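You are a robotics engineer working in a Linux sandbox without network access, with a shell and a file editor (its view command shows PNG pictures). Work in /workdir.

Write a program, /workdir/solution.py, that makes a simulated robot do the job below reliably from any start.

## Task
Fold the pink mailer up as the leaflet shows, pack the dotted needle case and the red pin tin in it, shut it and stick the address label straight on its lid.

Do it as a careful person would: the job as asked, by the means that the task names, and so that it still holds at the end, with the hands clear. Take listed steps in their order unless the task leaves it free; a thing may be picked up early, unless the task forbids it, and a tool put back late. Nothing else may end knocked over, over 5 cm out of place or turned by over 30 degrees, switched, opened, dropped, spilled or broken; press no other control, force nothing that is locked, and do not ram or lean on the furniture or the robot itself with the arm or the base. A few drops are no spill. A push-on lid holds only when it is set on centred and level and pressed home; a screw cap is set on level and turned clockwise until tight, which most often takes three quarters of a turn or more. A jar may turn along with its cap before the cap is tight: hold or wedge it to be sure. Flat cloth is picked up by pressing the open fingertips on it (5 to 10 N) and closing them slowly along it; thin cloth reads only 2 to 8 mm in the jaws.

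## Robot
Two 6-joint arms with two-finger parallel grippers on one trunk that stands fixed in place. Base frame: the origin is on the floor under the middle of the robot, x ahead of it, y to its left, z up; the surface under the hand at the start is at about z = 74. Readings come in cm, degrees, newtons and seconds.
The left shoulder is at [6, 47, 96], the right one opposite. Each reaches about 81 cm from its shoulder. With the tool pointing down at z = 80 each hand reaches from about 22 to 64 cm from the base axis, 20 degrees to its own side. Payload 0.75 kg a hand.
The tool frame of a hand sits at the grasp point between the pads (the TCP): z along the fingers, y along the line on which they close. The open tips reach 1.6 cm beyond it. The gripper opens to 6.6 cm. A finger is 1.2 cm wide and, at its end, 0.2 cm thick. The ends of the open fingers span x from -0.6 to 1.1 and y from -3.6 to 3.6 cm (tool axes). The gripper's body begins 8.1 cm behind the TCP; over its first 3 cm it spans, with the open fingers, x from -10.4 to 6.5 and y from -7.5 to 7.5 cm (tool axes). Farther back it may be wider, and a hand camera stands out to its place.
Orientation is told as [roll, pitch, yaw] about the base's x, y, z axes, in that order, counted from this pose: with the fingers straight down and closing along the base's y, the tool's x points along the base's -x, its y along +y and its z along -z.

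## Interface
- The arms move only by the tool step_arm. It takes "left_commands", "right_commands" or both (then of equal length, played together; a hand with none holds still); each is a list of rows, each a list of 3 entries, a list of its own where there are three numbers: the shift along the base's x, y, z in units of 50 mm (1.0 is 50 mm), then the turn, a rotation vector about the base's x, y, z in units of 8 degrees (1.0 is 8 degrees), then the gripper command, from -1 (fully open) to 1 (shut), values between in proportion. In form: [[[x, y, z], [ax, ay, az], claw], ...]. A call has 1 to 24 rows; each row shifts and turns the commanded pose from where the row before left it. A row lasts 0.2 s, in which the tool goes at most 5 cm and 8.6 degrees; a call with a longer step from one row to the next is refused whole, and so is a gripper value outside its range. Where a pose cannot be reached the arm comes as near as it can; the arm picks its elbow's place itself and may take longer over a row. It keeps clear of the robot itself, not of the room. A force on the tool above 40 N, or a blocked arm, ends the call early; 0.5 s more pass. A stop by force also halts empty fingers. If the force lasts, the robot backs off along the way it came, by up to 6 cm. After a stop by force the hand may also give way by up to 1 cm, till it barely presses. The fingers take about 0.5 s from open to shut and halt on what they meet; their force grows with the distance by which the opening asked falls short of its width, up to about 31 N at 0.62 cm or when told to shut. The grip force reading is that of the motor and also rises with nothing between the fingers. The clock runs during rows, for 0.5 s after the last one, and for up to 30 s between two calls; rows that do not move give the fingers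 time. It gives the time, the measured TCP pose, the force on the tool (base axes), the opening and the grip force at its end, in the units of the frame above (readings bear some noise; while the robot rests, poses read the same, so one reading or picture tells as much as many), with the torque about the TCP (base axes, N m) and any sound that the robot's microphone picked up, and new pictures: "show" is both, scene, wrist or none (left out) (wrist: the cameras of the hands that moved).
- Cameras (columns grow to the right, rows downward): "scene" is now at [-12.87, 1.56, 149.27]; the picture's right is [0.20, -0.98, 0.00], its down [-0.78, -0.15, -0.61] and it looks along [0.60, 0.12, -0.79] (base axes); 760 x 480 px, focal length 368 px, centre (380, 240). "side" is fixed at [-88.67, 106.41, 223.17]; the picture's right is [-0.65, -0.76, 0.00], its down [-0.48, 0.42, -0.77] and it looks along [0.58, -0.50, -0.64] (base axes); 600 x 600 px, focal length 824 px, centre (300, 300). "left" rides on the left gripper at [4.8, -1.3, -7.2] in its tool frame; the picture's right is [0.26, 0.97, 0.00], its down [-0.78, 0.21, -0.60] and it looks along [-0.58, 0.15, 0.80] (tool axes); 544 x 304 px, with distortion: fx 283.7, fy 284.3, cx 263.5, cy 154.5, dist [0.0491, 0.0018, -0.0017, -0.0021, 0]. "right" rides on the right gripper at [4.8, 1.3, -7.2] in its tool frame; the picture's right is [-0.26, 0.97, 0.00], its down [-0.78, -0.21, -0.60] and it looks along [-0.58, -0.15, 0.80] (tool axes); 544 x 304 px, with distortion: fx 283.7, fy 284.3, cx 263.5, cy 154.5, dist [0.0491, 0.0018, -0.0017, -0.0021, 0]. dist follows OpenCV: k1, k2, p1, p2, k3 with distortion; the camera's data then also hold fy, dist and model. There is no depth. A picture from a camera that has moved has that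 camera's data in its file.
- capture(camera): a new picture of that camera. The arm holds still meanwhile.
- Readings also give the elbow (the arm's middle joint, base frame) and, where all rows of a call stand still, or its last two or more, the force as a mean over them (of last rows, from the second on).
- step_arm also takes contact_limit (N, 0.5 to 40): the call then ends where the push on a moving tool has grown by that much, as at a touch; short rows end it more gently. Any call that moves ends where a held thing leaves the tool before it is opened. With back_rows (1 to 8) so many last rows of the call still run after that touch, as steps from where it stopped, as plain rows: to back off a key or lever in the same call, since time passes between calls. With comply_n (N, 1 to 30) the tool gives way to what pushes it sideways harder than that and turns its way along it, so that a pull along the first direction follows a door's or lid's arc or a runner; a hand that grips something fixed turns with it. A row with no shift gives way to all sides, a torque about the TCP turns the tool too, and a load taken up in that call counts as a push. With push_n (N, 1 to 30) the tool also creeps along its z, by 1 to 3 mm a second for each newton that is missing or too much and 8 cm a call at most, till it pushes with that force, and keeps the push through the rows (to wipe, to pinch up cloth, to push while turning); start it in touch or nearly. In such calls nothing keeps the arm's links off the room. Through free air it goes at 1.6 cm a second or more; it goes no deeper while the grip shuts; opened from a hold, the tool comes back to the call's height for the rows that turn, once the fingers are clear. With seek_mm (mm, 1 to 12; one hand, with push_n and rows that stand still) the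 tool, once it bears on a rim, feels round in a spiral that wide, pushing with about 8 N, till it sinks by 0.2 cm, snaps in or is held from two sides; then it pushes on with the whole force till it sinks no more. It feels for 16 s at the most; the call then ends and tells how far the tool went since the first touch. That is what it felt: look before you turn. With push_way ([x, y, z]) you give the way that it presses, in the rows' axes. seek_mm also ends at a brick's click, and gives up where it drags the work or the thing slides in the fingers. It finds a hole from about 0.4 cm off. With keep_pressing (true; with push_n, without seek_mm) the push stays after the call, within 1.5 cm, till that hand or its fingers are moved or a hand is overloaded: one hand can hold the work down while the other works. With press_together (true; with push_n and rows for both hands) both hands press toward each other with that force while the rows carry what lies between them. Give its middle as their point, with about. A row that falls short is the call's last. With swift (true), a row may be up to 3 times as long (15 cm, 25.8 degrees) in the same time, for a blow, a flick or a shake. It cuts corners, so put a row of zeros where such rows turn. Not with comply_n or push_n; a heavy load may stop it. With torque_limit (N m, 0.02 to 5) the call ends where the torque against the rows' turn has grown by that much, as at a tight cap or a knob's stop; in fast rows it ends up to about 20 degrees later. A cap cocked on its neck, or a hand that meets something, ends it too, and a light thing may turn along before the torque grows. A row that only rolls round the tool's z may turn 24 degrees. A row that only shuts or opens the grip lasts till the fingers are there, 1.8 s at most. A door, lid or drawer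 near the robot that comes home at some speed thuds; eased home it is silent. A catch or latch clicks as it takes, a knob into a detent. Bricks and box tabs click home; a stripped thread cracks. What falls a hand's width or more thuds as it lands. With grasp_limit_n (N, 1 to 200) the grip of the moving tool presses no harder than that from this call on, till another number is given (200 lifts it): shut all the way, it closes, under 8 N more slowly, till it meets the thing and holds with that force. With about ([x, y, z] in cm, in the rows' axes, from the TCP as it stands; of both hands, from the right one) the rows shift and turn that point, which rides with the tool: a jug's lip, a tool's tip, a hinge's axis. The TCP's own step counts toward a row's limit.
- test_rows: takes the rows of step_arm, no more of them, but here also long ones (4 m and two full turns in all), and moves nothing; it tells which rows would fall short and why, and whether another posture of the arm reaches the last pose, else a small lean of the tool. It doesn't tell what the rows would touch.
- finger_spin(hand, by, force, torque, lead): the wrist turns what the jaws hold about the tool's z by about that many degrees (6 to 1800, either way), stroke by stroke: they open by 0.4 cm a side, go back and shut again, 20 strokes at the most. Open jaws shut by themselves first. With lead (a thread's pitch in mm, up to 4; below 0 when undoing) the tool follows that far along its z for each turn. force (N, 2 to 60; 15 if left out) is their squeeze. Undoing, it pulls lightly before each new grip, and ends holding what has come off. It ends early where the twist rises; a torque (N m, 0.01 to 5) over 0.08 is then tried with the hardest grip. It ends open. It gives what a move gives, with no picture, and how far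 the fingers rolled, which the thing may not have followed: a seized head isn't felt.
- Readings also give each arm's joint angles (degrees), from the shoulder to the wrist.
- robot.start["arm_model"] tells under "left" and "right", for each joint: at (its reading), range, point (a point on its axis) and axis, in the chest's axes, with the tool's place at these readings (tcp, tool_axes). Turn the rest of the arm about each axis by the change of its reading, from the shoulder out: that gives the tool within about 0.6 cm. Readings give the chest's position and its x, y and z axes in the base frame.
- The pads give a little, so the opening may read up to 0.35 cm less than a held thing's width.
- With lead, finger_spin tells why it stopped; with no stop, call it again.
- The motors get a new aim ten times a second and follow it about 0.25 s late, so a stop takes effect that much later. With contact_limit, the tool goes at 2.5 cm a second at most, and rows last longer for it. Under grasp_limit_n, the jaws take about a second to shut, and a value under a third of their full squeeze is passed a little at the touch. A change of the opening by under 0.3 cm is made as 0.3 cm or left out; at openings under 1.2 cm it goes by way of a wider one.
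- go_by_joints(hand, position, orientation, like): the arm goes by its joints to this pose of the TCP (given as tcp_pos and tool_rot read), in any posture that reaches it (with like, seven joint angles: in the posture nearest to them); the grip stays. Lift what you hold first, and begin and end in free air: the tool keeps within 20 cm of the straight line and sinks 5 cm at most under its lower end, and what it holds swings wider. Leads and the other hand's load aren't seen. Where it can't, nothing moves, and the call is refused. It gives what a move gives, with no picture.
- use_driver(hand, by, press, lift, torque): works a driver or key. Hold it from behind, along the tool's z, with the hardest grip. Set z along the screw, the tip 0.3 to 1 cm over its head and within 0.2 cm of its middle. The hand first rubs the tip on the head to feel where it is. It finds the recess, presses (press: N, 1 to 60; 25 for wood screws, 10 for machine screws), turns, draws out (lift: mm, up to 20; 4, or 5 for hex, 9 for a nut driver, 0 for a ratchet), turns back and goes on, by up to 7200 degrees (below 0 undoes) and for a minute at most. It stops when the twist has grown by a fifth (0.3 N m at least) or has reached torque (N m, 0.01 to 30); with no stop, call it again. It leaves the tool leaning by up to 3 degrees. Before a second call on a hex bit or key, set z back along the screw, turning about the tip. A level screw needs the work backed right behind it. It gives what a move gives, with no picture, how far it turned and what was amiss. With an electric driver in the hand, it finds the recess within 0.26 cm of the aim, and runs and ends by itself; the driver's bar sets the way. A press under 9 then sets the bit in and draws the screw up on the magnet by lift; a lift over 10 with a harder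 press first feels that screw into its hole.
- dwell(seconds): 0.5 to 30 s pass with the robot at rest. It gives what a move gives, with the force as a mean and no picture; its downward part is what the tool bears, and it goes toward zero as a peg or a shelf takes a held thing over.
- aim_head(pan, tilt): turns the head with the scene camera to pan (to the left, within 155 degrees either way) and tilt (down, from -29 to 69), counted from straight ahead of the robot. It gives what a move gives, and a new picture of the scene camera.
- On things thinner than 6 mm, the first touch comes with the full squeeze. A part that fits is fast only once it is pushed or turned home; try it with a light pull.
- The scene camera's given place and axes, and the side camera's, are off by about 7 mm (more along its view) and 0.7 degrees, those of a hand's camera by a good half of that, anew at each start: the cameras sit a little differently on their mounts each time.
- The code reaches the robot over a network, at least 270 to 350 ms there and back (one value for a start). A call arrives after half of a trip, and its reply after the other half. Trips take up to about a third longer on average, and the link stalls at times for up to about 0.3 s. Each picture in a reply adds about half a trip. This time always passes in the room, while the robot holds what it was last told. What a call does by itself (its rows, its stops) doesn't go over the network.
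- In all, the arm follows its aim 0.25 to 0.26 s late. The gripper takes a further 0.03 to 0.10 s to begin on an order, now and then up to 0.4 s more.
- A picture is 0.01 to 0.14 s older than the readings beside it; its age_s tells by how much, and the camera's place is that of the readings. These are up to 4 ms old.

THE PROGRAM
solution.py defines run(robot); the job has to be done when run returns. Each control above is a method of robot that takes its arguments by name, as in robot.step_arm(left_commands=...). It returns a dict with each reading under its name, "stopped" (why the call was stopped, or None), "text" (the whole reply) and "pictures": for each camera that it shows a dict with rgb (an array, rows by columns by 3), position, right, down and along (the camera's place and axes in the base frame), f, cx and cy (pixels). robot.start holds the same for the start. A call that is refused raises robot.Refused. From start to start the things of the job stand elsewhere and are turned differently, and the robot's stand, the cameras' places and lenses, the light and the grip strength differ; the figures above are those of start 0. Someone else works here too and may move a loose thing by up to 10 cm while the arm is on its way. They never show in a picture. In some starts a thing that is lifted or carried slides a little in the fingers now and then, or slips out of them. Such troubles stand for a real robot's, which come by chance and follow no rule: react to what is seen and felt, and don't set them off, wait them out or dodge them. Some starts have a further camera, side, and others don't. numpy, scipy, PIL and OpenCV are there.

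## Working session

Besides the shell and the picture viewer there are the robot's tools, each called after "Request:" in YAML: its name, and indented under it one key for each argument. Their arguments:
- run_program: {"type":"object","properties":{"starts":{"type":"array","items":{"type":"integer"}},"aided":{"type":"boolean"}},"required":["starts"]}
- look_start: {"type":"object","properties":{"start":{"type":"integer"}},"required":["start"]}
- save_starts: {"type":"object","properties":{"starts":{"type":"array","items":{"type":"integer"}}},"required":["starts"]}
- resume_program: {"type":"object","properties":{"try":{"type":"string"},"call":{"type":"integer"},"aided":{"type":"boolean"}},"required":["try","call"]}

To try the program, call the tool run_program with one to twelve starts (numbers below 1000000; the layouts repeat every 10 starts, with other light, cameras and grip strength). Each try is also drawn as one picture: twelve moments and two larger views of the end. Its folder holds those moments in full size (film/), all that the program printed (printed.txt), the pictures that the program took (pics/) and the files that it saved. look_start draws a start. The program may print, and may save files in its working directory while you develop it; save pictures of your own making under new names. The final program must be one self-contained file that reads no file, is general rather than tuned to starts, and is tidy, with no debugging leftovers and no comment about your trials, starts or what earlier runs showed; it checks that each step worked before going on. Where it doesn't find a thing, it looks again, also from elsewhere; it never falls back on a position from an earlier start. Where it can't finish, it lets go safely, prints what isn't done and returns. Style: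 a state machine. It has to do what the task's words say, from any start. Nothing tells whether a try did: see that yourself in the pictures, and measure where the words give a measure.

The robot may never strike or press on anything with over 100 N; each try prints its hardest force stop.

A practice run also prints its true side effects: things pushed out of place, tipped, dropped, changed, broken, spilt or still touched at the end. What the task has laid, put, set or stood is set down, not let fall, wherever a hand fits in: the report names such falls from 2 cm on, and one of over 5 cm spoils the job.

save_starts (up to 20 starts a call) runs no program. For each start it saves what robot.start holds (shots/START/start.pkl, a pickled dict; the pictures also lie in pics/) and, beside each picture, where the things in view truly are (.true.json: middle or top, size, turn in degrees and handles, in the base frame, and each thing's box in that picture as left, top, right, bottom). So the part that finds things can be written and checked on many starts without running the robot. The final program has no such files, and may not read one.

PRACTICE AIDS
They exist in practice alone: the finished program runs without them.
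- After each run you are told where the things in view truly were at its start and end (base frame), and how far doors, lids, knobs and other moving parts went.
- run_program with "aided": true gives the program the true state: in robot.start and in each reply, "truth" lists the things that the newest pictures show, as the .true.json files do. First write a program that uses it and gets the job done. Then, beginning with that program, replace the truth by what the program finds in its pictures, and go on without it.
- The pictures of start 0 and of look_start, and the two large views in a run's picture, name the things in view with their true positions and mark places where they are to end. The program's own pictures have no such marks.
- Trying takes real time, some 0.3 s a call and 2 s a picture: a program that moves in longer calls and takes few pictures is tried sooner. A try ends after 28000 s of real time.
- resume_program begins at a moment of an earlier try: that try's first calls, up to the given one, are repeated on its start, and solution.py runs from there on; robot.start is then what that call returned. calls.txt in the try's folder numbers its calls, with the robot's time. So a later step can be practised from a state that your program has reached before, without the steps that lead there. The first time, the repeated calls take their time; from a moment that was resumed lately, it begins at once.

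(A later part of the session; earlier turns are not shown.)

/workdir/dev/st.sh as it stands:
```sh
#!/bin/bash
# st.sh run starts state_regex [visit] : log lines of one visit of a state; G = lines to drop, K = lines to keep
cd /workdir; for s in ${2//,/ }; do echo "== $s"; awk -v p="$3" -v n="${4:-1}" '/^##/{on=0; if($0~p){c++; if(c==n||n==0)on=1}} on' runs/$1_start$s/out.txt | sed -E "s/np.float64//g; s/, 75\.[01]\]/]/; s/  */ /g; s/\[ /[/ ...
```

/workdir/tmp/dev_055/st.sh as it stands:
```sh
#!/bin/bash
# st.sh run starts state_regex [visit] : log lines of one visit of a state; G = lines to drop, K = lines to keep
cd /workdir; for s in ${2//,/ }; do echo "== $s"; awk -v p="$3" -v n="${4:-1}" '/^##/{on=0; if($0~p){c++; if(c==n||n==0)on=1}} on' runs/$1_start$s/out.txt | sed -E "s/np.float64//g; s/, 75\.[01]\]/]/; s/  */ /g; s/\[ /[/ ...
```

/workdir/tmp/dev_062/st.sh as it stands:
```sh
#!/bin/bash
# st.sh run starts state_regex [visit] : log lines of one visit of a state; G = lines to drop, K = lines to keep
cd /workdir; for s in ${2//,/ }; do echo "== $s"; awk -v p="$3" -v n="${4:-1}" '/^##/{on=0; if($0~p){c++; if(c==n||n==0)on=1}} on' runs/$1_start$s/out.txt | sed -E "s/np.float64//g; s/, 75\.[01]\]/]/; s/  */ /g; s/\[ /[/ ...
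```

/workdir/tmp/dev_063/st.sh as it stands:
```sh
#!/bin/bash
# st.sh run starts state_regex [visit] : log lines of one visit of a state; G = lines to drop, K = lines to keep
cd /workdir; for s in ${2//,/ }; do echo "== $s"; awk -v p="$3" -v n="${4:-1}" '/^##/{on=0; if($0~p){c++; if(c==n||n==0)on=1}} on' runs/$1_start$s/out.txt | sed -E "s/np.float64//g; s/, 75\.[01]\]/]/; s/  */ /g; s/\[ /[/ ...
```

```bash
cd /workdir; G="guess\|shown" W=230 N=60 dev/st.sh 064 47 "left side|left rim|square the walls" 0
```

```text
== 47
## square the walls n 110 t 362
 wall held 0.21 [-0.24 -0. -0.3] [-2.2 1.5 7.8] | M[36.0, 1.6]-89 BW=91 FW=80 LBE=81 LFE=82 LIW=17 RIW=14
 wall held 0.21 [-0.15 -0.11 -0.24] [-1.5 2. 1.5] | M[35.9, 1.7]-89 BW=80 FW=92 LBE=81 LFE=83 LIW=17 RIW=14
look 0.98 | M[35.9, 1.7]-89 LBE=81 LFE=82 LIW=17 RFE=83 RIW=14
 n 121 t 395 [35.97 1.39 75.04] -89.4 {front: 86, back: 81, lid: -4, Ri: 16, Rfe: 83, Rbe: 81, Li: 18, Lfe: 82, Lbe: 81}
## raise the left side n 121 t 395
 press [0. 0. -12.] [-2.8 -4.7 18.1] | M[35.9, 1.7]-89 BW=80 FW=85 LBE=81 LFE=82 LIW=17 RBE=81 RFE=83
 raise [0.17 0.11 0.13] [2.8 0.1 -1.3] | M[36.0, 1.7]-89 BW=80 FW=85 LBE=81 LFE=82 LIW=36 LOW=13 LWT=10 RBE=81 RFE=83
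 raise [-0.12 0.02 -0.18] [-1.9 2.8 2.6] | M[36.0, 1.7]-89 BW=78 FW=83 LBE=84 LIW=59 LOW=72 LWT=14 RBE=81 RFE=83
look 0.95 | M[36.0, 1.7]-89 LBE=82 LFE=82 LIW=29 LOW=33 RBE=81 RFE=83 RIW=14
 n 128 t 414 [36.01 1.43 75.04] -89.4 {front: 84, back: 80, lid: -5, Ri: 16, Rfe: 83, Rbe: 81, Lo: 34, Lr: 3, Li: 104, Lfe: 83, Lbe: 82}
## crease the left rim n 128 t 414
 press [0. 0. -12.45] [-5.6 -6.1 21.6] | M[36.0, 1.7]-89 BW=78 FW=83 LFE=82 LIW=29 LOW=33 RBE=81 RFE=83
 on rim [0.32 -0.01 0.17] [0.7 -0.6 7.1] | M[36.0, 1.7]-89 BW=78 FW=82 LBE=90 LFE=90 LIW=57 LOW=90 LWT=11 RBE=81 RFE=83
 press [0.02 -2. -13.07] [0.6 -0.6 17.8] | M[36.0, 1.7]-89 BW=78 FW=82 LBE=88 LFE=88 LIW=74 LOW=86 LWT=15 RBE=81 RFE=83
 broken [0.44 0.01 0.05] [2.7 2.5 16.7] | M[36.0, 1.7]-89 BW=78 FW=82 LBE=97 LFE=100 LIW=70 LOW=92 LWT=14 RBE=81 RFE=83
 press [0.02 -2. -32.38] [3. -0.4 29.1] | M[36.0, 1.8]-89 BW=78 FW=82 LBE=88 LFE=88 LIW=34 LOW=84 LWT=75 RBE=81 RFE=83
 creased [0.07 -0.04 -0.21] [2.6 -0.6 30.1] | M[36.0, 1.8]-89 BW=79 FW=82 LBE=88 LFE=88 LIW=32 LOW=84 LWT=76 RBE=81 RFE=83
look 0.93 | M[36.0, 1.8]-89 LBE=82 LFE=82 LIW=39 LOW=50 LWT=43 RBE=81 RFE=83 RIW=14
 n 142 t 447 [36.01 1.49 75.04] -89.1 {front: 82, back: 80, lid: -5, Ri: 16, Rfe: 83, Rbe: 81, Lo: 51, Lr: 48, Li: 35, Lfe: 82, Lbe: 82}
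## fold the left side n 142 t 447
 press [0. 0. -15.85] [0.4 -0.5 20.5] | M[36.0, 1.8]-89 BW=79 FW=82 LBE=82 LFE=82 LIW=39 LOW=50 LWT=43 RBE=81 RFE=83
 over [-0.01 -0.15 -0.51] [-2.5 3.2 2.] 4.51 | M[36.0, 1.8]-89 BW=78 FW=81 LBE=89 LFE=89 LIW=45 LOW=88 LWT=51 RBE=81 RFE=83
 over [-0.07 -0.11 -0.5] [-1.9 0.8 2.3] 3.54 | M[36.0, 1.8]-89 BW=78 FW=81 LBE=94 LFE=90 LIW=72 LOW=90 LWT=66 RBE=81 RFE=83
 over [-0.01 -0.03 -0.33] [-1.3 1.6 2.2] 3.59 | M[36.1, 1.7]-89 BW=78 FW=81 LBE=89 LFE=89 LIW=89 LOW=88 LWT=68 RIW=14
 squeezed 1.24 | M[36.1, 2.4, 75.2]-90/1 BW=79 FW=81 LBE=90 LFE=90 LIW=114 LOW=90 LWT=64 RIW=14
 pressed 7 [-8.57 -0.17 1.1] 1.13 [2.9 -3.2 8.9] | M[35.9, 2.3]-90 BW=80 FW=81 LBE=90 LFE=90 LIW=116 LOW=90 LWT=63 RIW=14
 pressed 6 [-8.69 -0.34 0.67] 1.17 [3.9 -3.4 11.] | M[35.9, 2.4]-89 BW=81 FW=81 LBE=90 LFE=90 LIW=115 LOW=90 LWT=65 RIW=14
 pressed 9 [-8.72 -0.48 0.43] 1.15 [3.8 -5.6 11.7] | M[35.9, 2.4]-89 BW=81 FW=81 LBE=90 LFE=90 LIW=113 LOW=90 LWT=67 RIW=14
 left | M[35.7, 1.4]-87 FW=81 LBE=82 LFE=82 LIW=68 LOW=52 LWT=43 RFE=82 RIW=14
look 0.92 | M[35.7, 1.4]-87 LFE=82 LIW=68 LOW=52 LWT=43 RBE=81 RFE=82 RIW=14
 n 158 t 494 [35.69 1.07 75.03] -86.6 {front: 82, back: 80, lid: -5, Ri: 16, Rfe: 83, Rbe: 81, Lo: 91, Lr: 79, Li: 101, Lfe: 90, Lbe: 90}
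## latch the left side n 158 t 494
 press [0. 0. -17.12] [0.7 -1.5 21.9] | M[35.7, 1.4]-87 BW=79 FW=81 LFE=82 LIW=68 LOW=52 LWT=43 RBE=81 RFE=82
 on rim [-0.09 -0.15 -0.31] [-0.6 0.6 4.6] | M[35.7, 1.4]-87 BW=78 FW=80 LBE=87 LFE=87 LIW=68 LOW=80 LWT=47 RBE=81 RFE=82
 press [0.12 -2. -11.05] [1.5 0.1 12.3] | M[35.7, 1.4]-87 BW=78 FW=80 LBE=87 LFE=87 LIW=63 LOW=80 LWT=53 RBE=81 RFE=82
 broken [0.52 -0.16 -0.33] [3. 3. 14.7] | M[35.7, 1.4]-87 BW=80 FW=80 LBE=106 LFE=89 LIW=51 LOW=87 LWT=61 RBE=81 RFE=82
 press [0.12 -2. -26.75] [1.9 -0.6 26.6] | M[35.7, 1.4]-87 BW=80 FW=80 LBE=103 LFE=88 LIW=36 LOW=86 LWT=71 RBE=81 RFE=82
 creased [0.27 -0.2 -0.19] [0. 1.6 27.9] | M[35.7, 1.4]-87 BW=80 FW=80 LBE=100 LFE=88 LIW=36 LOW=85 LWT=72 RBE=81 RFE=82
look 0.9 | M[35.7, 1.4]-87 LBE=82 LFE=82 LIW=62 LOW=52 LWT=43 RBE=81 RFE=82 RIW=14
 n 171 t 527 [35.67 1.09 75.03] -86.6 {front: 81, back: 81, lid: -5, Ri: 16, Rfe: 83, Rbe: 81, Lo: 52, Lr: 46, Li: 63, Lfe: 90, Lbe: 90}
## fold the left side n 171 t 527
 press [0. 0. -16.98] [-0.2 -1.2 21.3] | M[35.7, 1.4]-87 BW=80 FW=80 LBE=82 LFE=82 LIW=62 LOW=51 LWT=43 RBE=81 RFE=82
 over [-0.23 0.01 -0.55] [-2.5 3. 1.1] 4.51 | M[35.7, 1.4]-87 BW=79 FW=80 LBE=88 LFE=88 LIW=68 LOW=85 LWT=43 RBE=81 RFE=82
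 over [-0.19 -0.28 -0.62] [-1.9 0.8 0.8] 3.73 | M[35.7, 1.4]-87 BW=79 FW=80 LBE=89 LFE=89 LIW=88 LOW=87 LWT=52 RBE=81 RFE=82
 over [-0.22 -0.07 -0.52] [-1. 2.4 2.6] 3.73 | M[35.7, 1.5]-87 BW=79 FW=80 LBE=89 LFE=89 LIW=98 LOW=89 LWT=59 RIW=14
 ! 180 stopped in row 14 (left hand): the held thing left the tool; the commanded pose is now the measured one
 squeezed 0.99 | M[35.7, 1.7, 75.2]-88/1 BW=80 FW=80 LBE=90 LFE=90 LIW=119 LOW=90 LWT=61 RIW=14
 pressed 7 [-8.34 -0.22 1.37] 1.01 [2.2 -2.2 13.2] | M[35.6, 1.7]-87 BW=80 FW=80 LBE=90 LFE=90 LIW=118 LOW=90 LWT=62 RIW=14
 pressed 6 [-8.38 -0.25 1.24] 1.01 [1.7 -3.9 14.7] | M[35.6, 1.8]-87 BW=80 FW=80 LBE=90 LFE=90 LIW=116 LOW=90 LWT=63 RIW=14
 pressed 9 [-8.42 -0.37 0.95] 1.01 [4.5 -5.6 13.8] | M[35.5, 1.8]-87 BW=81 FW=81 LBE=90 LFE=90 LIW=115 LOW=90 LWT=65 RIW=14
 left | M[34.9, 1.1]-84 FW=81 LBE=82 LFE=82 LIW=70 LOW=52 LWT=42 RIW=14
look 0.97 | M[34.9, 1.1]-84 LBE=82 LFE=82 LIW=70 LOW=52 LWT=42 RFE=82 RIW=14
 n 188 t 577 [34.92 0.76 75.03] -83.5 {front: 81, back: 81, lid: -5, Ri: 16, Rfe: 82, Rbe: 80, Lo: 52, Lr: 44, Li: 67, Lfe: 89, Lbe: 89}
 press [0. 0. -11.93] [-2.1 -3.3 21.3] | M[34.9, 1.1]-84 BW=80 FW=81 LBE=82 LFE=82 LIW=70 LOW=52 LWT=42 RBE=81 RFE=82
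 over [-0.29 -0.16 -0.3] [-1.5 3. 2.6] 4.53 | M[34.9, 1.1]-84 BW=78 FW=80 LBE=88 LFE=88 LIW=70 LOW=85 LWT=43 RBE=81 RFE=82
 over [-0.28 -0.18 -0.48] [-1.4 1.8 1.5] 3.82 | M[34.9, 1.1]-84 BW=79 FW=80 LBE=88 LFE=89 LIW=87 LOW=87 LWT=52 RBE=81 RFE=82
 over [-0.28 -0.1 -0.21] [-0.2 2.6 1.6] 3.61 | M[35.1, 0.9]-84 BW=79 FW=80 LBE=89 LFE=89 LIW=101 LOW=89 LWT=59 RIW=14
 squeezed 0.99 | M[34.9, 1.5, 75.2]-85/1 BW=79 FW=80 LBE=90 LFE=90 LIW=120 LOW=90 LWT=60 RIW=14
 pressed 7 [-8.46 -0.12 1.54] 1.03 [1.5 -3.4 13.5] | M[34.8, 1.5]-84 BW=80 FW=80 LBE=90 LFE=90 LIW=119 LOW=90 LWT=61 RIW=14
```

```bash
cd /workdir; for r in 062_start3{0,1,2,3,4,6,7,8} 064_start{40,41,42,43,44,45,46,47,48,49,50,51}; do echo "== $r"; awk '/^## fold the (left|right) side/{on=1;c[$4]++; if(c[$4]>1)on=0} /^## (latch|crease|raise|centre)/{on=0} on' runs/$r/out.txt | grep -a -E "squeezed|pressed|click|rocked" | sed -E 's/M\[[^]]*\]//; s/ [LR][BF]E=[0-9]+//g; s/  */ /g; s/\[ /[/g; s/heard:.*click.*/CLICK/' | cut -c1-110 | head -9; done
```

```text
== 062_start30
 squeezed 1.06 | -86/0 BW=84 FW=84 LIW=110 LOW=90 LWT=70 RIW=17
 ! 216 CLICK
 pressed 7 [-8.51 0.06 1.4 ] 1.09 [2.2 -3.7 11.1] | -86/0 BW=86 FW=87 LIW=99 LOW=90 LWT=82 RIW=17
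 squeezed 1.12 | -86/0 BW=89 FW=89 LWT=94 RIW=106 ROW=90 RWT=74
 ! 261 CLICK
 pressed 7 [8.41 0.06 1.55] 1.09 [1.4 2.6 12.8] | -86/0 BW=89 FW=89 LWT=94 RIW=100 ROW=90 RWT=80
== 062_start31
 squeezed 1.07 | -84/1 BW=82 FW=82 LIW=110 LOW=90 LWT=70 RIW=16
 pressed 7 [-8.47 -0.15 1.41] 1.1 [1.3 -1.3 12.3] | -83/0 BW=82 FW=82 LIW=108 LOW=90 LWT=72 RIW=16
 pressed 6 [-8.51 -0.22 1.11] 1.13 [2.9 -3.3 13.2] | -83/0 BW=82 FW=82 LIW=105 LOW=90 LWT=76 RIW=16
 pressed 9 [-8.53 -0.3 0.89] 1.13 [3.5 -5.9 12.8] | -83/0 BW=82 FW=82 LIW=102 LOW=90 LWT=78 RIW=16
 squeezed 2.55 | -85/0 BW=89 FW=89 RIW=72 ROW=90 RWT=89
== 062_start32
 squeezed 1.17 | -89/0 BW=81 FW=82 LIW=110 LOW=90 LWT=70 RIW=10
 pressed 7 [-8.7 -0.17 1.16] 1.15 [3.2 -2.6 8.1] | -88/0 BW=82 FW=82 LIW=108 LOW=90 LWT=72 RIW=10
 pressed 6 [-8.75 -0.31 0.92] 1.15 [2.7 -4.2 9.6] | -88/0 BW=82 FW=82 LIW=107 LOW=90 LWT=74 RIW=10
 pressed 9 [-8.76 -0.43 0.67] 1.15 [4.4 -5.4 10.7] | -88/0 BW=82 FW=82 LIW=105 LOW=90 LWT=75 RIW=10
 squeezed 2.23 | -88/0 BW=89 FW=89 RIW=86 ROW=90 RWT=80
== 062_start33
 squeezed 1.03 | -87/0 BW=83 FW=84 LIW=111 LOW=90 LWT=69 RIW=13
 pressed 7 [-8.54 -0.06 1.56] 1.03 [2.3 -1.5 13.2] | -87/0 BW=83 FW=84 LIW=108 LOW=90 LWT=72 RIW=13
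 ! 166 CLICK
 pressed 6 [-8.57 -0.1 1.44] 1.02 [4. -3.6 14.8] | -87/0 BW=83 FW=84 LIW=101 LOW=90 LWT=79 RIW=13
 squeezed 2.59 | -86/0 BW=89 FW=89 RIW=70 ROW=90 RWT=91
== 062_start34
 squeezed 1.07 | -87/1 BW=81 FW=82 LIW=111 LOW=90 LWT=69 RIW=17
 pressed 7 [-8.46 -0.19 1.22] 1.11 [2.4 -3.8 10.4] | -86/0 BW=81 FW=82 LIW=110 LOW=90 LWT=70 RIW=17
 pressed 6 [-8.49 -0.29 0.94] 1.13 [2.9 -5.7 10.3] | -86/0 BW=82 FW=82 LIW=107 LOW=90 LWT=73 RIW=17
 pressed 9 [-8.57 -0.44 0.59] 1.15 [3.9 -5.4 13.1] | -86/0 BW=82 FW=82 LIW=104 LOW=90 LWT=77 RIW=17
 squeezed 1.09 | -89/0 BW=89 FW=89 LWT=94 RIW=109 ROW=90 RWT=71
 ! 211 CLICK
 pressed 7 [8.51 -0.17 1.29] 1.09 [1.8 2.1 12.9] | -89/0 BW=89 FW=89 LWT=94 RIW=101 ROW=90 RWT=80
== 062_start36
 squeezed 0.97 | -86/0 BW=82 FW=82 LIW=112 LOW=90 LWT=68 RIW=15
 pressed 7 [-8.26 -0.07 1.51] 0.99 [1.5 0.2 14.6] | -86/0 BW=82 FW=82 LIW=110 LOW=90 LWT=70 RIW=15
 pressed 6 [-8.28 -0.09 1.47] 0.99 [3.6 -3.2 15.1] | -86/0 BW=82 FW=82 LIW=107 LOW=90 LWT=73 RIW=15
 pressed 9 [-8.33 -0.11 1.37] 0.97 [4.7 -5.3 17.7] | -86/0 BW=82 FW=82 LIW=103 LOW=90 LWT=77 RIW=15
 squeezed 1.17 | -86/0 BW=89 FW=89 LWT=94 RIW=109 ROW=90 RWT=72
 pressed 7 [8.59 -0.12 1.54] 1.08 [2.2 1.5 13.7] | -86/0 BW=89 FW=89 LWT=94 RIW=102 ROW=90 RWT=78
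 ! 209 CLICK
 pressed 6 [8.59 -0.14 1.46] 1.06 [1.2 -0.9 18. ] | -86/0 BW=89 FW=89 LWT=94 RIW=100 ROW=90 RWT=81
== 062_start37
 squeezed 0.97 | -92/1 BW=82 FW=82 LIW=111 LOW=90 LWT=69 RIW=16
 pressed 7 [-8.46 -0.16 1.56] 1.0 [2.5 -1.9 14. ] | -92/0 BW=82 FW=82 LIW=109 LOW=90 LWT=71 RIW=16
 pressed 6 [-8.49 -0.18 1.42] 1.0 [1.1 -0.5 17.5] | -92/0 BW=82 FW=82 LIW=106 LOW=90 LWT=75 RIW=16
 pressed 9 [-8.5 -0.25 1.13] 1.0 [3.4 -4. 17.4] | -92/0 BW=82 FW=82 LIW=103 LOW=90 LWT=78 RIW=16
 squeezed 1.05 | -94/1 BW=89 FW=89 LWT=94 RIW=108 ROW=90 RWT=72
 ! 211 CLICK
 pressed 7 [8.55 0.16 1.45] 1.09 [1.7 0.7 14.3] | -94/0 BW=89 FW=89 LWT=94 RIW=100 ROW=90 RWT=80
== 062_start38
 squeezed 1.04 | -92/1 BW=82 FW=83 LIW=109 LOW=90 LWT=72 RIW=13
 pressed 7 [-8.36 -0.22 1.2 ] 1.07 [1.9 -2.2 9.2] | -92/0 BW=82 FW=83 LIW=106 LOW=90 LWT=74 RIW=13
 pressed 6 [-8.53 -0.57 0.63] 1.1 [2.4 -3.7 9.3] | -91/0 BW=82 FW=83 LIW=104 LOW=90 LWT=77 RIW=13
 pressed 9 [-8.59 -0.64 0.53] 1.13 [2.6 -6.4 12.3] | -91/0 BW=82 FW=83 LIW=101 LOW=90 LWT=79 RIW=13
 ! 161 CLICK
 squeezed 2.64 | -92/1 BW=89 FW=89 RIW=68 ROW=90 RWT=92
== 064_start40
 squeezed 1.0 | -98/0 BW=81 FW=81 LIW=114 LOW=90 LWT=66 RIW=14
 pressed 7 [-8.34 -0.12 1.6 ] 1.0 [0.7 -0.6 15. ] | -97/0 BW=81 FW=81 LIW=113 LOW=90 LWT=67 RIW=14
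 pressed 6 [-8.35 -0.15 1.55] 0.98 [2.3 -1.9 18.1] | -97/0 BW=81 FW=81 LIW=111 LOW=90 LWT=69 RIW=14
 pressed 9 [-8.38 -0.16 1.51] 1.0 [2.4 -2.8 19.9] | -97/0 BW=81 FW=82 LIW=109 LOW=90 LWT=72 RIW=14
 squeezed 1.06 | -95/0 BW=80 FW=81 LIW=118 LOW=90 LWT=61 RIW=14
 pressed 7 [-8.56 -0.23 1.39] 1.06 [1.8 -2.7 9.9] | -95/0 BW=80 FW=81 LIW=116 LOW=90 LWT=63 RIW=14
 pressed 6 [-8.6 -0.36 1.11] 1.08 [2.6 -4.1 10.7] | -95/0 BW=81 FW=81 LIW=115 LOW=90 LWT=65 RIW=14
 pressed 9 [-8.63 -0.47 0.87] 1.1 [3.8 -5.7 12.1] | -95/0 BW=81 FW=81 LIW=113 LOW=90 LWT=67 RIW=14
== 064_start41
 squeezed 1.06 | -84/1 BW=84 FW=84 LIW=109 LOW=90 LWT=71 RIW=16
 ! 160 CLICK
 pressed 7 [-8.55 -0.13 1.27] 1.15 [1.7 -1.7 9.7] | -83/0 BW=86 FW=86 LIW=99 LOW=90 LWT=82 RIW=16
 squeezed 2.66 | -84/0 BW=89 FW=89 RIW=67 ROW=90 RWT=93
 rocked 9 2.18 | -83/1 BW=89 FW=89 RIW=78 ROW=90 RWT=85
 ! 205 CLICK
 rocked 16 1.01 | -83/1 BW=89 FW=89 LWT=94 RIW=101 ROW=90 RWT=80
== 064_start42
 squeezed 1.06 | -87/0 BW=84 FW=84 LIW=110 LOW=90 LWT=70 RIW=13
 ! 159 CLICK
 pressed 7 [-8.62 -0.09 1.27] 1.12 [2.2 -1.9 11.3] | -87/0 BW=86 FW=86 LIW=99 LOW=90 LWT=81 RIW=13
 squeezed 2.79 | -87/0 BW=89 FW=89 RIW=64 ROW=90 RWT=96
 rocked 9 2.29 | -86/1 BW=89 FW=89 RIW=73 ROW=90 RWT=88
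 ! 204 CLICK
 rocked 16 0.97 | -87/1 BW=89 FW=89 LWT=94 RIW=100 ROW=90 RWT=80
== 064_start43
 squeezed 1.03 | -90/0 BW=84 FW=84 LIW=111 LOW=90 LWT=69 RIW=14
 pressed 7 [-8.54 -0.01 1.55] 1.04 [1.9 -2.4 12.8] | -89/0 BW=84 FW=84 LIW=105 LOW=90 LWT=75 RIW=14
 ! 169 CLICK
 pressed 6 [-8.55 -0.03 1.46] 1.04 [2.7 -1.8 15. ] | -89/0 BW=84 FW=85 LIW=100 LOW=90 LWT=81 RIW=14
 squeezed 2.66 | -90/0 BW=89 FW=89 RIW=66 ROW=90 RWT=95
 rocked 9 2.22 | -90/0 BW=89 FW=89 RIW=74 ROW=90 RWT=88
 ! 215 CLICK
 rocked 16 0.97 | -91/1 BW=89 FW=89 LWT=94 RIW=100 ROW=90 RWT=80
== 064_start44
 squeezed 0.96 | -93/1 BW=82 FW=82 LIW=112 LOW=90 LWT=68 RIW=14
 pressed 7 [-8.39 -0.35 1.47] 0.98 [0. -1.3 13.4] | -92/0 BW=82 FW=82 LIW=110 LOW=90 LWT=70 RIW=14
 pressed 6 [-8.39 -0.35 1.43] 0.98 [0.9 -0.8 20.1] | -92/0 BW=82 FW=82 LIW=108 LOW=90 LWT=72 RIW=14
 pressed 9 [-8.37 -0.38 1.39] 0.98 [1.7 -2.2 19.8] | -92/0 BW=82 FW=82 LIW=105 LOW=90 LWT=76 RIW=14
 squeezed 1.06 | -92/0 BW=89 FW=89 LWT=94 RIW=108 ROW=90 RWT=72
 ! 194 CLICK
 pressed 7 [8.47 0.04 1.59] 1.06 [2.7 4.6 13.3] | -93/0 BW=89 FW=89 LWT=94 RIW=100 ROW=90 RWT=80
== 064_start45
 squeezed 2.74 | -90/0 BW=62 FW=62 LIW=30 LOW=108 LWT=61 RIW=20
 rocked 9 2.66 | -90/0 BW=63 FW=63 LIW=29 LOW=109 LWT=62 RIW=20
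 rocked 16 1.89 | -90/0 BW=63 FW=63 LIW=19 LOW=109 LWT=70 RIW=20
 squeezed 3.26 | -92/0 BW=66 FW=72 LIW=108 LOW=89 LWT=44 RIW=20
 rocked 9 2.89 | -93/0 BW=66 FW=72 LIW=110 LOW=89 LWT=43 RIW=20
 rocked 16 2.55 | -93/0 BW=66 FW=73 LIW=112 LOW=89 LWT=43 RIW=20
== 064_start46
 squeezed 1.08 | -93/0 BW=82 FW=83 LIW=110 LOW=90 LWT=70 RIW=14
 pressed 7 [-8.46 -0.27 1.08] 1.12 [2.9 -5.2 8.2] | -92/0 BW=82 FW=83 LIW=102 LOW=90 LWT=78 RIW=14
 ! 152 CLICK
 pressed 6 [-8.52 -0.39 0.83] 1.12 [3.6 -4.2 12.8] | -92/0 BW=86 FW=82 LIW=101 LOW=90 LWT=80 RIW=14
 squeezed 2.59 | -91/0 BW=89 FW=89 RIW=68 ROW=90 RWT=92
 rocked 9 2.1 | -91/1 BW=89 FW=89 RIW=79 ROW=90 RWT=84
 ! 198 CLICK
 rocked 16 0.94 | -91/1 BW=89 FW=89 LWT=94 RIW=101 ROW=90 RWT=80
== 064_start47
 squeezed 1.24 | -90/1 BW=79 FW=81 LIW=114 LOW=90 LWT=64 RIW=14
 pressed 7 [-8.57 -0.17 1.1 ] 1.13 [2.9 -3.2 8.9] | -90/0 BW=80 FW=81 LIW=116 LOW=90 LWT=63 RIW=14
 pressed 6 [-8.69 -0.34 0.67] 1.17 [3.9 -3.4 11. ] | -89/0 BW=81 FW=81 LIW=115 LOW=90 LWT=65 RIW=14
 pressed 9 [-8.72 -0.48 0.43] 1.15 [3.8 -5.6 11.7] | -89/0 BW=81 FW=81 LIW=113 LOW=90 LWT=67 RIW=14
== 064_start48
 squeezed 1.08 | -92/0 BW=82 FW=82 LIW=111 LOW=90 LWT=69 RIW=17
 pressed 7 [-8.39 -0.15 1.29] 1.08 [3.5 -3.5 9.2] | -92/0 BW=82 FW=82 LIW=105 LOW=90 LWT=76 RIW=17
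 pressed 6 [-8.45 -0.29 0.97] 1.1 [3.2 -4.1 10.7] | -92/0 BW=82 FW=82 LIW=102 LOW=90 LWT=78 RIW=17
 ! 155 CLICK
 pressed 9 [-8.52 -0.48 0.54] 1.1 [4.7 -7.3 12.5] | -92/0 BW=82 FW=82 LIW=101 LOW=90 LWT=79 RIW=17
 squeezed 1.8 | -92/0 BW=89 FW=89 LWT=94 RIW=98 ROW=90 RWT=73
 ! 198 CLICK
 rocked 9 1.01 | -92/1 BW=89 FW=89 LWT=94 RIW=101 ROW=90 RWT=80
== 064_start49
 squeezed 1.05 | -84/1 BW=83 FW=83 LIW=110 LOW=90 LWT=70 RIW=12
 pressed 7 [-8.44 -0.2 1.46] 1.05 [1.2 -0.7 13.9] | -84/0 BW=83 FW=83 LIW=102 LOW=90 LWT=79 RIW=12
 ! 166 CLICK
 pressed 6 [-8.48 -0.23 1.33] 1.05 [2.5 -3.1 14.8] | -84/0 BW=85 FW=86 LIW=99 LOW=90 LWT=81 RIW=12
 squeezed 2.69 | -85/0 BW=89 FW=89 RIW=67 ROW=90 RWT=93
 rocked 9 2.22 | -85/1 BW=89 FW=89 RIW=76 ROW=90 RWT=86
 ! 212 CLICK
 rocked 16 0.97 | -85/1 BW=89 FW=89 LWT=94 RIW=101 ROW=90 RWT=80
== 064_start50
 squeezed 0.99 | -95/0 BW=81 FW=81 LIW=112 LOW=90 LWT=68 RIW=20
 pressed 7 [-8.36 -0.12 1.65] 0.99 [2.2 -1.9 15.1] | -95/0 BW=81 FW=82 LIW=110 LOW=90 LWT=70 RIW=20
 pressed 6 [-8.36 -0.14 1.62] 0.99 [1.7 -2.8 18.1] | -95/0 BW=82 FW=82 LIW=107 LOW=90 LWT=73 RIW=20
 pressed 9 [-8.35 -0.19 1.54] 0.99 [4. -3.4 17.1] | -95/0 BW=82 FW=82 LIW=104 LOW=90 LWT=76 RIW=20
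 squeezed 1.03 | -96/0 BW=82 FW=82 LIW=109 LOW=90 LWT=71 RIW=20
 pressed 7 [-8.66 -0.2 1.85] 1.03 [-2.1 1.7 18.8] | -96/0 BW=82 FW=82 LIW=107 LOW=90 LWT=73 RIW=20
 pressed 6 [-8.66 -0.21 1.79] 1.03 [-0.1 0.5 20. ] | -96/0 BW=82 FW=82 LIW=104 LOW=90 LWT=76 RIW=20
 pressed 9 [-8.65 -0.21 1.75] 1.03 [2.6 -2. 20.3] | -96/0 BW=82 FW=82 LIW=101 LOW=90 LWT=79 RIW=20
 ! 181 CLICK
== 064_start51
 squeezed 1.08 | -89/0 BW=84 FW=84 LIW=108 LOW=90 LWT=72 RIW=15
 ! 160 CLICK
 pressed 7 [-8.64 -0.21 1.3 ] 1.15 [2.2 -4.1 10. ] | -89/0 BW=86 FW=87 LIW=99 LOW=90 LWT=81 RIW=15
 squeezed 1.13 | -89/0 BW=89 FW=89 LWT=94 RIW=105 ROW=90 RWT=75
 ! 204 CLICK
 pressed 7 [8.64 -0.28 1.07] 1.15 [2.3 2.9 9.5] | -90/0 BW=89 FW=89 LWT=94 RIW=101 ROW=90 RWT=80
```

```bash
cd /workdir; for s in 40 41 42 43 44 45 46 47 48 49 50 51; do echo "== $s"; awk '/^## fold the front wall/{on=1} /^## raise the left/{on=0} on' runs/064_start$s/out.txt | grep -a -E "^   front|  roll|^look|wall held" | sed -E 's/M\[[^]]*\]//; s/ [LR](IW|OW|WT|FE)=-?[0-9]+//g; s/  */ /g; s/\[ /[/g' | cut -c1-130 | awk 'NR!=1 && NR!=4 && NR!=7'; done
```

```text
== 40
 front [0.45 0.34 -0.41] [-2.1 0.2 13.7] | -90/0 FW=150 LBE=45
look 0.92 | -90/0 FW=87 LBE=45
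 roll [0.16 0.7 -0.15] [0.26 3.4 2.13] [0.6 0.7 12.4] 0.48 | -96/1 BW=143 LBE=-20 RBE=-18
look 0.98 | -99/0 LBE=5 RBE=-5
look 0.98 | -99/0 RBE=83
 wall held 0.18 [-0.15 -0.11 0.01] [1.9 -1. -0.3] | -97/0 BW=91 FW=83 LBE=81
look 0.99 | -97/0 LBE=81
== 41
 front [0.34 0.18 -0.4 ] [-2.2 1. 13.4] | -87/0 FW=152 LBE=42
look 0.96 | -87/0 FW=88 LBE=42
 roll [0.42 0.71 0.09] [0.27 2.67 2.47] [-0.1 2.3 16.3] 0.48 | -94/1 BW=143 LBE=-20 RBE=-18
look 0.96 | -85/0 RBE=-6
look 0.99 | -85/0 RBE=85
 wall held 0.19 [-0.3 -0.12 -0.29] [-1. 0.7 7. ] | -83/0 BW=92 FW=84 LBE=84
look 1.0 | -83/0 LBE=84
== 42
 front [0.3 0.26 -0.31] [-2.2 -0.4 15.3] | -86/0 FW=150 LBE=42
look 0.98 | -86/0 LBE=42
 roll [0.24 0.66 -0.03] [0.06 2.63 2.07] [2.5 0.7 16.3] 0.49 | -94/1 BW=143 LBE=-19 RBE=-18
look 0.95 | -88/0 RBE=-5
look 0.98 | -88/0 RBE=84
 wall held 0.18 [-0.18 -0.01 -0.3 ] [0.3 -0.7 6.1] | -86/0 BW=92 FW=83 LBE=83
look 0.99 | -87/0 LBE=83
== 43
 front [0.28 0.28 -0.39] [-2.5 -1.5 15. ] | -87/0 FW=150 LBE=42
look 0.93 | -87/0 LBE=42
 roll [0.36 0.64 -0.02] [-0.2 2.91 2.24] [-0.2 2.7 16.8] 0.47 | -96/1 BW=143 LBE=-18 RBE=-17
look 0.98 | -91/0 RBE=-4
look 0.99 | -91/0 RBE=84
 wall held 0.18 [-0.27 -0.12 -0.28] [-0.1 -0.2 6.8] | -89/0 BW=91 FW=82 LBE=83
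 wall held 0.18 [0.04 -0.01 -0.12] [-1.2 2.1 4.7] | -89/0 BW=81 FW=92 LBE=84
look 0.99 | -89/0 LBE=84
== 44
 front [0.19 0.26 -0.65] [-0.9 2.7 10.9] | -88/0 FW=157 LBE=43
look 0.93 | -88/0 LBE=43
 roll [0.28 0.6 -0.03] [0.27 3.11 2.4 ] [0.4 2.7 14.4] 0.46 | -94/1 BW=143 LBE=-20 RBE=-18
look 0.97 | -94/0 RBE=-6
look 0.99 | -94/0 RBE=85
 wall held 0.18 [-0.24 -0.16 -0.25] [2.1 -0.9 4.8] | -92/0 BW=91 FW=85 LBE=82
look 0.99 | -92/0 LBE=82
== 45
 front [0.4 0.46 -0.41] [-2.6 -1.5 14.5] | -86/0 FW=149 LBE=44
look 0.96 | -86/0 LBE=44
 roll [0.5 0.85 0.02] [0.37 2.83 2.28] [1.2 1.2 15.6] 0.48 | -92/1 BW=144 LBE=-21 RBE=-20
look 0.97 | -91/0 RBE=-6
look 0.99 | -91/0 RBE=86
 wall held 0.18 [-0.28 -0.15 -0.23] [0.9 -1.2 0.8] | -90/0 BW=91 FW=79 LBE=82
 wall held 0.18 [-0.1 0.02 -0.09] [-2.4 2.9 4.2] | -90/0 BW=82 FW=92 LBE=82
look 0.98 | -90/0 LBE=82
== 46
 front [0.45 0.49 -0.51] [-0.7 1.1 11.4] | -92/0 FW=155 LBE=43
look 0.93 | -92/0 LBE=43
 roll [0.53 0.76 -0.09] [0.51 3.3 2.64] [0.9 1.7 14.7] 0.45 | -100/1 BW=143 LBE=-19 RBE=-17
look 0.97 | -94/0 RBE=-4
look 0.99 | -94/0 RBE=83
 wall held 0.17 [-0.25 -0.13 -0.36] [0.3 -2.2 -0.9] | -91/0 BW=91 FW=84 LBE=80
look 0.99 | -91/0 LBE=80
== 47
 front [0.3 0.28 -0.36] [-1.8 0. 13.8] | -86/0 FW=146 LBE=42
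look 0.92 | -86/0 LBE=42
 roll [0.55 0.79 -0.04] [0. 2.81 2.32] [0.9 1.4 14.1] 0.62 | -92/0 BW=141 LBE=-16 RBE=-13
look 0.99 | -90/0
look 0.98 | -90/0 RBE=82
 wall held 0.21 [-0.24 -0. -0.3 ] [-2.2 1.5 7.8] | -89/0 BW=91 FW=80 LBE=81
 wall held 0.21 [-0.15 -0.11 -0.24] [-1.5 2. 1.5] | -89/0 BW=80 FW=92 LBE=81
look 0.98 | -89/0 LBE=81
== 48
 front [0.31 0.12 -0.27] [-2.9 -1.7 15.6] | -87/0 FW=148 LBE=45
look 0.91 | -87/0 LBE=45
 roll [0.57 0.92 -0.13] [1.02 2.54 2.18] [1.1 0.8 11.9] 0.65 | -92/0 BW=141 LBE=-17
look 0.99 | -93/0
look 0.99 | -93/0 RBE=84
 wall held 0.22 [-0.27 -0.09 -0.29] [2. -2.5 0.6] | -92/0 BW=92 FW=82 LBE=83
 wall held 0.22 [-0.1 0.1 -0.12] [-1.6 3.6 4.2] | -92/0 BW=81 FW=92 LBE=83
look 0.98 | -92/0 LBE=83
== 49
 front [0.21 0.17 -0.42] [-3.6 -3.1 16.1] | -84/0 FW=147 LBE=42
look 0.91 | -84/0 FW=85 LBE=42
 roll [0.3 0.79 -0.07] [0.26 2.7 2.15] [1.3 1.4 15.3] 0.51 | -93/1 BW=143 LBE=-19 RBE=-18
look 1.0 | -84/0 RBE=-5
look 0.98 | -84/0 RBE=84
 wall held 0.2 [-0.29 -0.11 -0.39] [-0.2 -1. 5.2] | -83/0 BW=92 FW=80 LBE=84
 wall held 0.2 [-0.11 0.1 -0.01] [-1.1 2.5 5.1] | -84/0 BW=82 FW=92 LBE=84
look 0.95 | -84/0 LBE=84 RBE=84
== 50
 front [0.33 0.38 -0.29] [-2.5 -1.3 15.4] | -89/0 FW=148 LBE=45
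look 0.97 | -89/0 FW=86 LBE=45
 roll [0.17 0.67 -0.08] [-0. 3.09 2.41] [2.2 -0.8 14.2] 0.49 | -96/1 BW=143 LBE=-20 RBE=-17
look 0.95 | -96/0 RBE=-5
look 0.96 | -96/0 RBE=84
 wall held 0.19 [-0.14 -0.14 -0.18] [0.6 -0.7 6.4] | -94/0 BW=92 FW=83 LBE=81
look 0.97 | -94/0 LBE=81 RBE=84
== 51
 front [0.36 0.28 -0.52] [-1.7 0.2 12.6] | -86/0 FW=153 LBE=42
look 0.97 | -86/0 FW=88 LBE=42
 roll [0.69 0.94 0.13] [0.12 2.81 2.78] [0.5 2.7 15.8] 0.46 | -95/1 BW=143 LBE=-19 RBE=-18
look 0.94 | -87/0 RBE=-5
look 0.95 | -90/0 LBE=2
look 0.98 | -90/0 LBE=86
look 0.97 | -90/0 RBE=85
 wall held 0.19 [-0.33 -0.04 -0.2 ] [0.6 -1.6 6.8] | -89/0 BW=92 FW=84 LBE=84
look 0.96 | -89/0 LBE=84
```

```bash
cd /workdir; cat dev/tr.py; cat dev/lg.py; sed -n 1,128p dev/model.py
```

```text
# tr.py run_start a:b NAMES : true crease angles per call
import sys,pickle,numpy as np
np.set_printoptions(precision=2,suppress=True)
def series(run):
    L=pickle.load(open(f'/workdir/runs/{run}/log.pkl','rb')); out=[]
    for r in L:
        T={''.join(w[0] for w in t['name'].split()[2:]).upper():t['now'] for t in r.get('truth') or [] if 'now' in t}
        T['M']=next((t for t in r.get('truth') or [] if t['name']=='pink mailer'),None); out.append(T)
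    return L,out
if __name__=='__main__':
    L,S=series(sys.argv[1]); a,b=map(int,sys.argv[2].split(':'))
    for i in range(a,min(b,len(L))): print(i,round(L[i]['t']),' '.join(f"{n}={S[i][n]:.0f}" for n in sys.argv[3].split(',') if n in S[i]))
import pickle,sys,numpy as np
np.set_printoptions(precision=2,suppress=True,linewidth=220)
L=pickle.load(open(f'/workdir/runs/{sys.argv[1]}/log.pkl','rb'))
a,b=map(int,sys.argv[2].split(':')); hs=[h for h in('left','right') if len(sys.argv)<4 or h[0] in sys.argv[3]]
for i,r in list(enumerate(L))[a:b]:
    if 't' not in r or 'left_tcp_pos' not in r: print(i,r['call']); continue
    print(i,round(r['t'],1),*[f"{h[0]}{np.array(r[h+'_tcp_pos'])}F{np.array(r[h+'_force']).round().astype(int)}w{r[h+'_gripper_width']}/{r[h+'_gripper_force']}" for h in hs],r['stopped'] or '')

# ------------------------------------------------------------------ mailer
# Card coordinates, cm: u along the base's long side, v towards the lid.

SKIN = 0.14                             # half the card's thickness
HALF_U, HALF_V = 8.3, 5.15              # the base, from its middle to the creases
WALL, EAR_U, EAR, LID, TUCK = 5.46, 7.95, 4.72, 9.88, 4.82
RIM_U, INNER_U, FLAP_U, WING_U, WING = 13.85, 14.52, 19.69, 7.25, 4.49


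def blank_panels():
    """name: (parent, a point of the crease, the way out from it, outline)."""
    def whole(half):
        return half + [(-u, v) for u, v in half[::-1]]

    def strip(u0, v0, u1, v1):
        return [(u0, -v0), (u1, -v1), (u1, v1), (u0, v0)]

    panels = {
        "base": (None, (0, 0), (0, 1), whole([(8.3, -5.15), (8.3, 5.15)])),
        "front": ("base", (0, -5.15), (0, -1), whole([(7.95, -5.15), (7.95, -10.6), (1.15, -10.6), (0.6, -9.65)])),
        "back": ("base", (0, 5.15), (0, 1), whole([(7.95, 5.15), (7.95, 10.62)])),
        "lid": ("back", (0, 10.62), (0, 1), whole([(7.25, 10.62), (7.25, 20.5)])),
        "tuck": ("lid", (0, 20.5), (0, 1), whole([(6.72, 20.5), (6.7, 23.58), (6.03, 24.75), (4.9, 25.32)])),
    }
    ear = [(7.95, 5.42), (12.67, 5.42), (12.68, 8.8), (10.17, 10.27), (7.95, 10.4)]
    wing = [(7.25, 10.75), (9.03, 11.47), (10.52, 13.04), (11.73, 15.0), (11.74, 18.27), (7.25, 19.85)]
    for s in (1, -1):
        for kind, parent, u, outline in (
                ("outer", "base", HALF_U, strip(HALF_U, 5.3, RIM_U, 5.3)),
                ("rim", ("outer", s), RIM_U, strip(RIM_U, 4.9, INNER_U, 4.87)),
                ("inner", ("rim", s), INNER_U, strip(INNER_U, 4.87, FLAP_U, 4.58)),
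                ("front ear", "front", EAR_U, [(u, -v) for u, v in ear]),
                ("back ear", "back", EAR_U, ear),
                ("wing", "lid", WING_U, wing)):
            panels[kind, s] = (parent, (s * u, 0), (s, 0), [(s * a, b) for a, b in outline])
    return panels


PANELS = blank_panels()
NAMES = list(PANELS)
CREASES = NAMES[1:]


def inside_outline(outline, point):
    return cv2.pointPolygonTest(np.float32(outline), (float(point[0]), float(point[1])), False) > 0


def edge_samples():
    """Points along all panel edges: panel, place, outward normal, and if it is a cut."""
    rows = []
    for k, name in enumerate(NAMES):
        outline = np.array(PANELS[name][3], float)
        kin = [p[3] for other, p in PANELS.items() if name == p[0] or other == PANELS[name][0]]
        for a, b in zip(outline, np.roll(outline, -1, axis=0)):
            length = np.linalg.norm(b - a)
            normal = vec(b[1] - a[1], a[0] - b[0]) / length
            normal *= -1 if inside_outline(outline, (a + b) / 2 + 0.05 * normal) else 1
            for along in np.linspace(0.3, length - 0.3, int(length / 0.45)) if length > 1 else ():
                point = a + (b - a) * along / length
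                rows.append((k, *point, 0, *normal, 0, not any(inside_outline(o, point + 0.05 * normal) for o in kin)))
    rows = np.array(rows, float)
    return rows[:, 0].astype(int), rows[:, 1:4], rows[:, 4:7], rows[:, 7] > 0


def panel_chart():
    """Which panel lies at each point of the flat blank, 20 cells to the cm."""
    chart = np.full((760, 840), -1, np.int16)
    for k, name in enumerate(NAMES):
        cv2.fillPoly(chart, [np.round((np.array(PANELS[name][3]) + (21, 12)) * 20).astype(np.int32)], k)
    return chart


EDGE_PANEL, EDGE_POINT, EDGE_NORMAL, EDGE_CUT = edge_samples()
CHART = panel_chart()
RIMS = {name: np.concatenate([np.linspace((*a, 0), (*b, 0), 5) for a, b in zip(outline, outline[1:] + outline[:1])])
        for name, (_, _, _, outline) in PANELS.items()}


class Mailer:
    """The mailer in one shape: place and yaw of its base, and its crease angles."""

    def __init__(self, place, yaw, angles):
        self.place, self.yaw, self.angle = np.array(place, float), float(yaw), dict(zip(CREASES, angles))
        self.R = turn(Z * yaw)
        self.u, self.v = self.R[:, 0], self.R[:, 1]
        self.frames, self.hinges, self.chains = {"base": (self.R, self.place)}, {}, {"base": []}
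        for name in CREASES:
            parent, point, out, _ = PANELS[name]
            (R, t), point, axis = self.frames[parent], vec(*point, 0), np.cross(vec(*out, 0), Z)
            Q = turn(axis * self.angle[name])
            self.frames[name] = R @ Q, t + R @ (point - Q @ point)
            self.hinges[name] = R @ point + t, R @ axis
            self.chains[name] = self.chains[parent] + [name]

    def bent(self, angles):
        return Mailer(self.place, self.yaw, [angles.get(name, self.angle[name]) for name in CREASES])

    def at(self, u, v, z=0.0, panel="base"):
        """Where a point given in card coordinates is."""
        R, t = self.frames[panel]
        return R @ vec(u, v, z) + t

    def way(self, u, v, z):
        """A direction given in the base's axes."""
        return self.R @ vec(u, v, z)

    def local(self, point):
        return (point - self.place) @ self.R

    def edges(self):
        """Edge samples in the room: place, outward normal, normal of the face."""
        R = np.array([self.frames[name][0] for name in NAMES])[EDGE_PANEL]
        t = np.array([self.frames[name][1] for name in NAMES])[EDGE_PANEL]
        return np.einsum("nij,nj->ni", R, EDGE_POINT) + t, np.einsum("nij,nj->ni", R, EDGE_NORMAL), R[:, :, 2]

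    def cast(self, origin, rays):
        """How far along each ray the first panel lies (inf for none), and which it is."""
        depth, panel = np.full(rays.shape[:-1], np.inf), np.full(rays.shape[:-1], -1)
        for k, name in enumerate(NAMES):
            R, t = self.frames[name]
            start, way = (origin - t) @ R, rays @ R
            far = (np.copysign(SKIN, start[2]) - start[2]) / np.where(np.abs(way[..., 2]) < 1e-6, 1e-6, way[..., 2])
            column = np.clip((start[0] + far * way[..., 0] + 21) * 20 + 0.5, 0, 839).astype(int)
            row = np.clip((start[1] + far * way[..., 1] + 12) * 20 + 0.5, 0, 759).astype(int)
            hit = (CHART[row, column] == k) & (far > 0) & (far < depth)
            depth[hit], panel[hit] = far[hit], k
        return depth, panel
```

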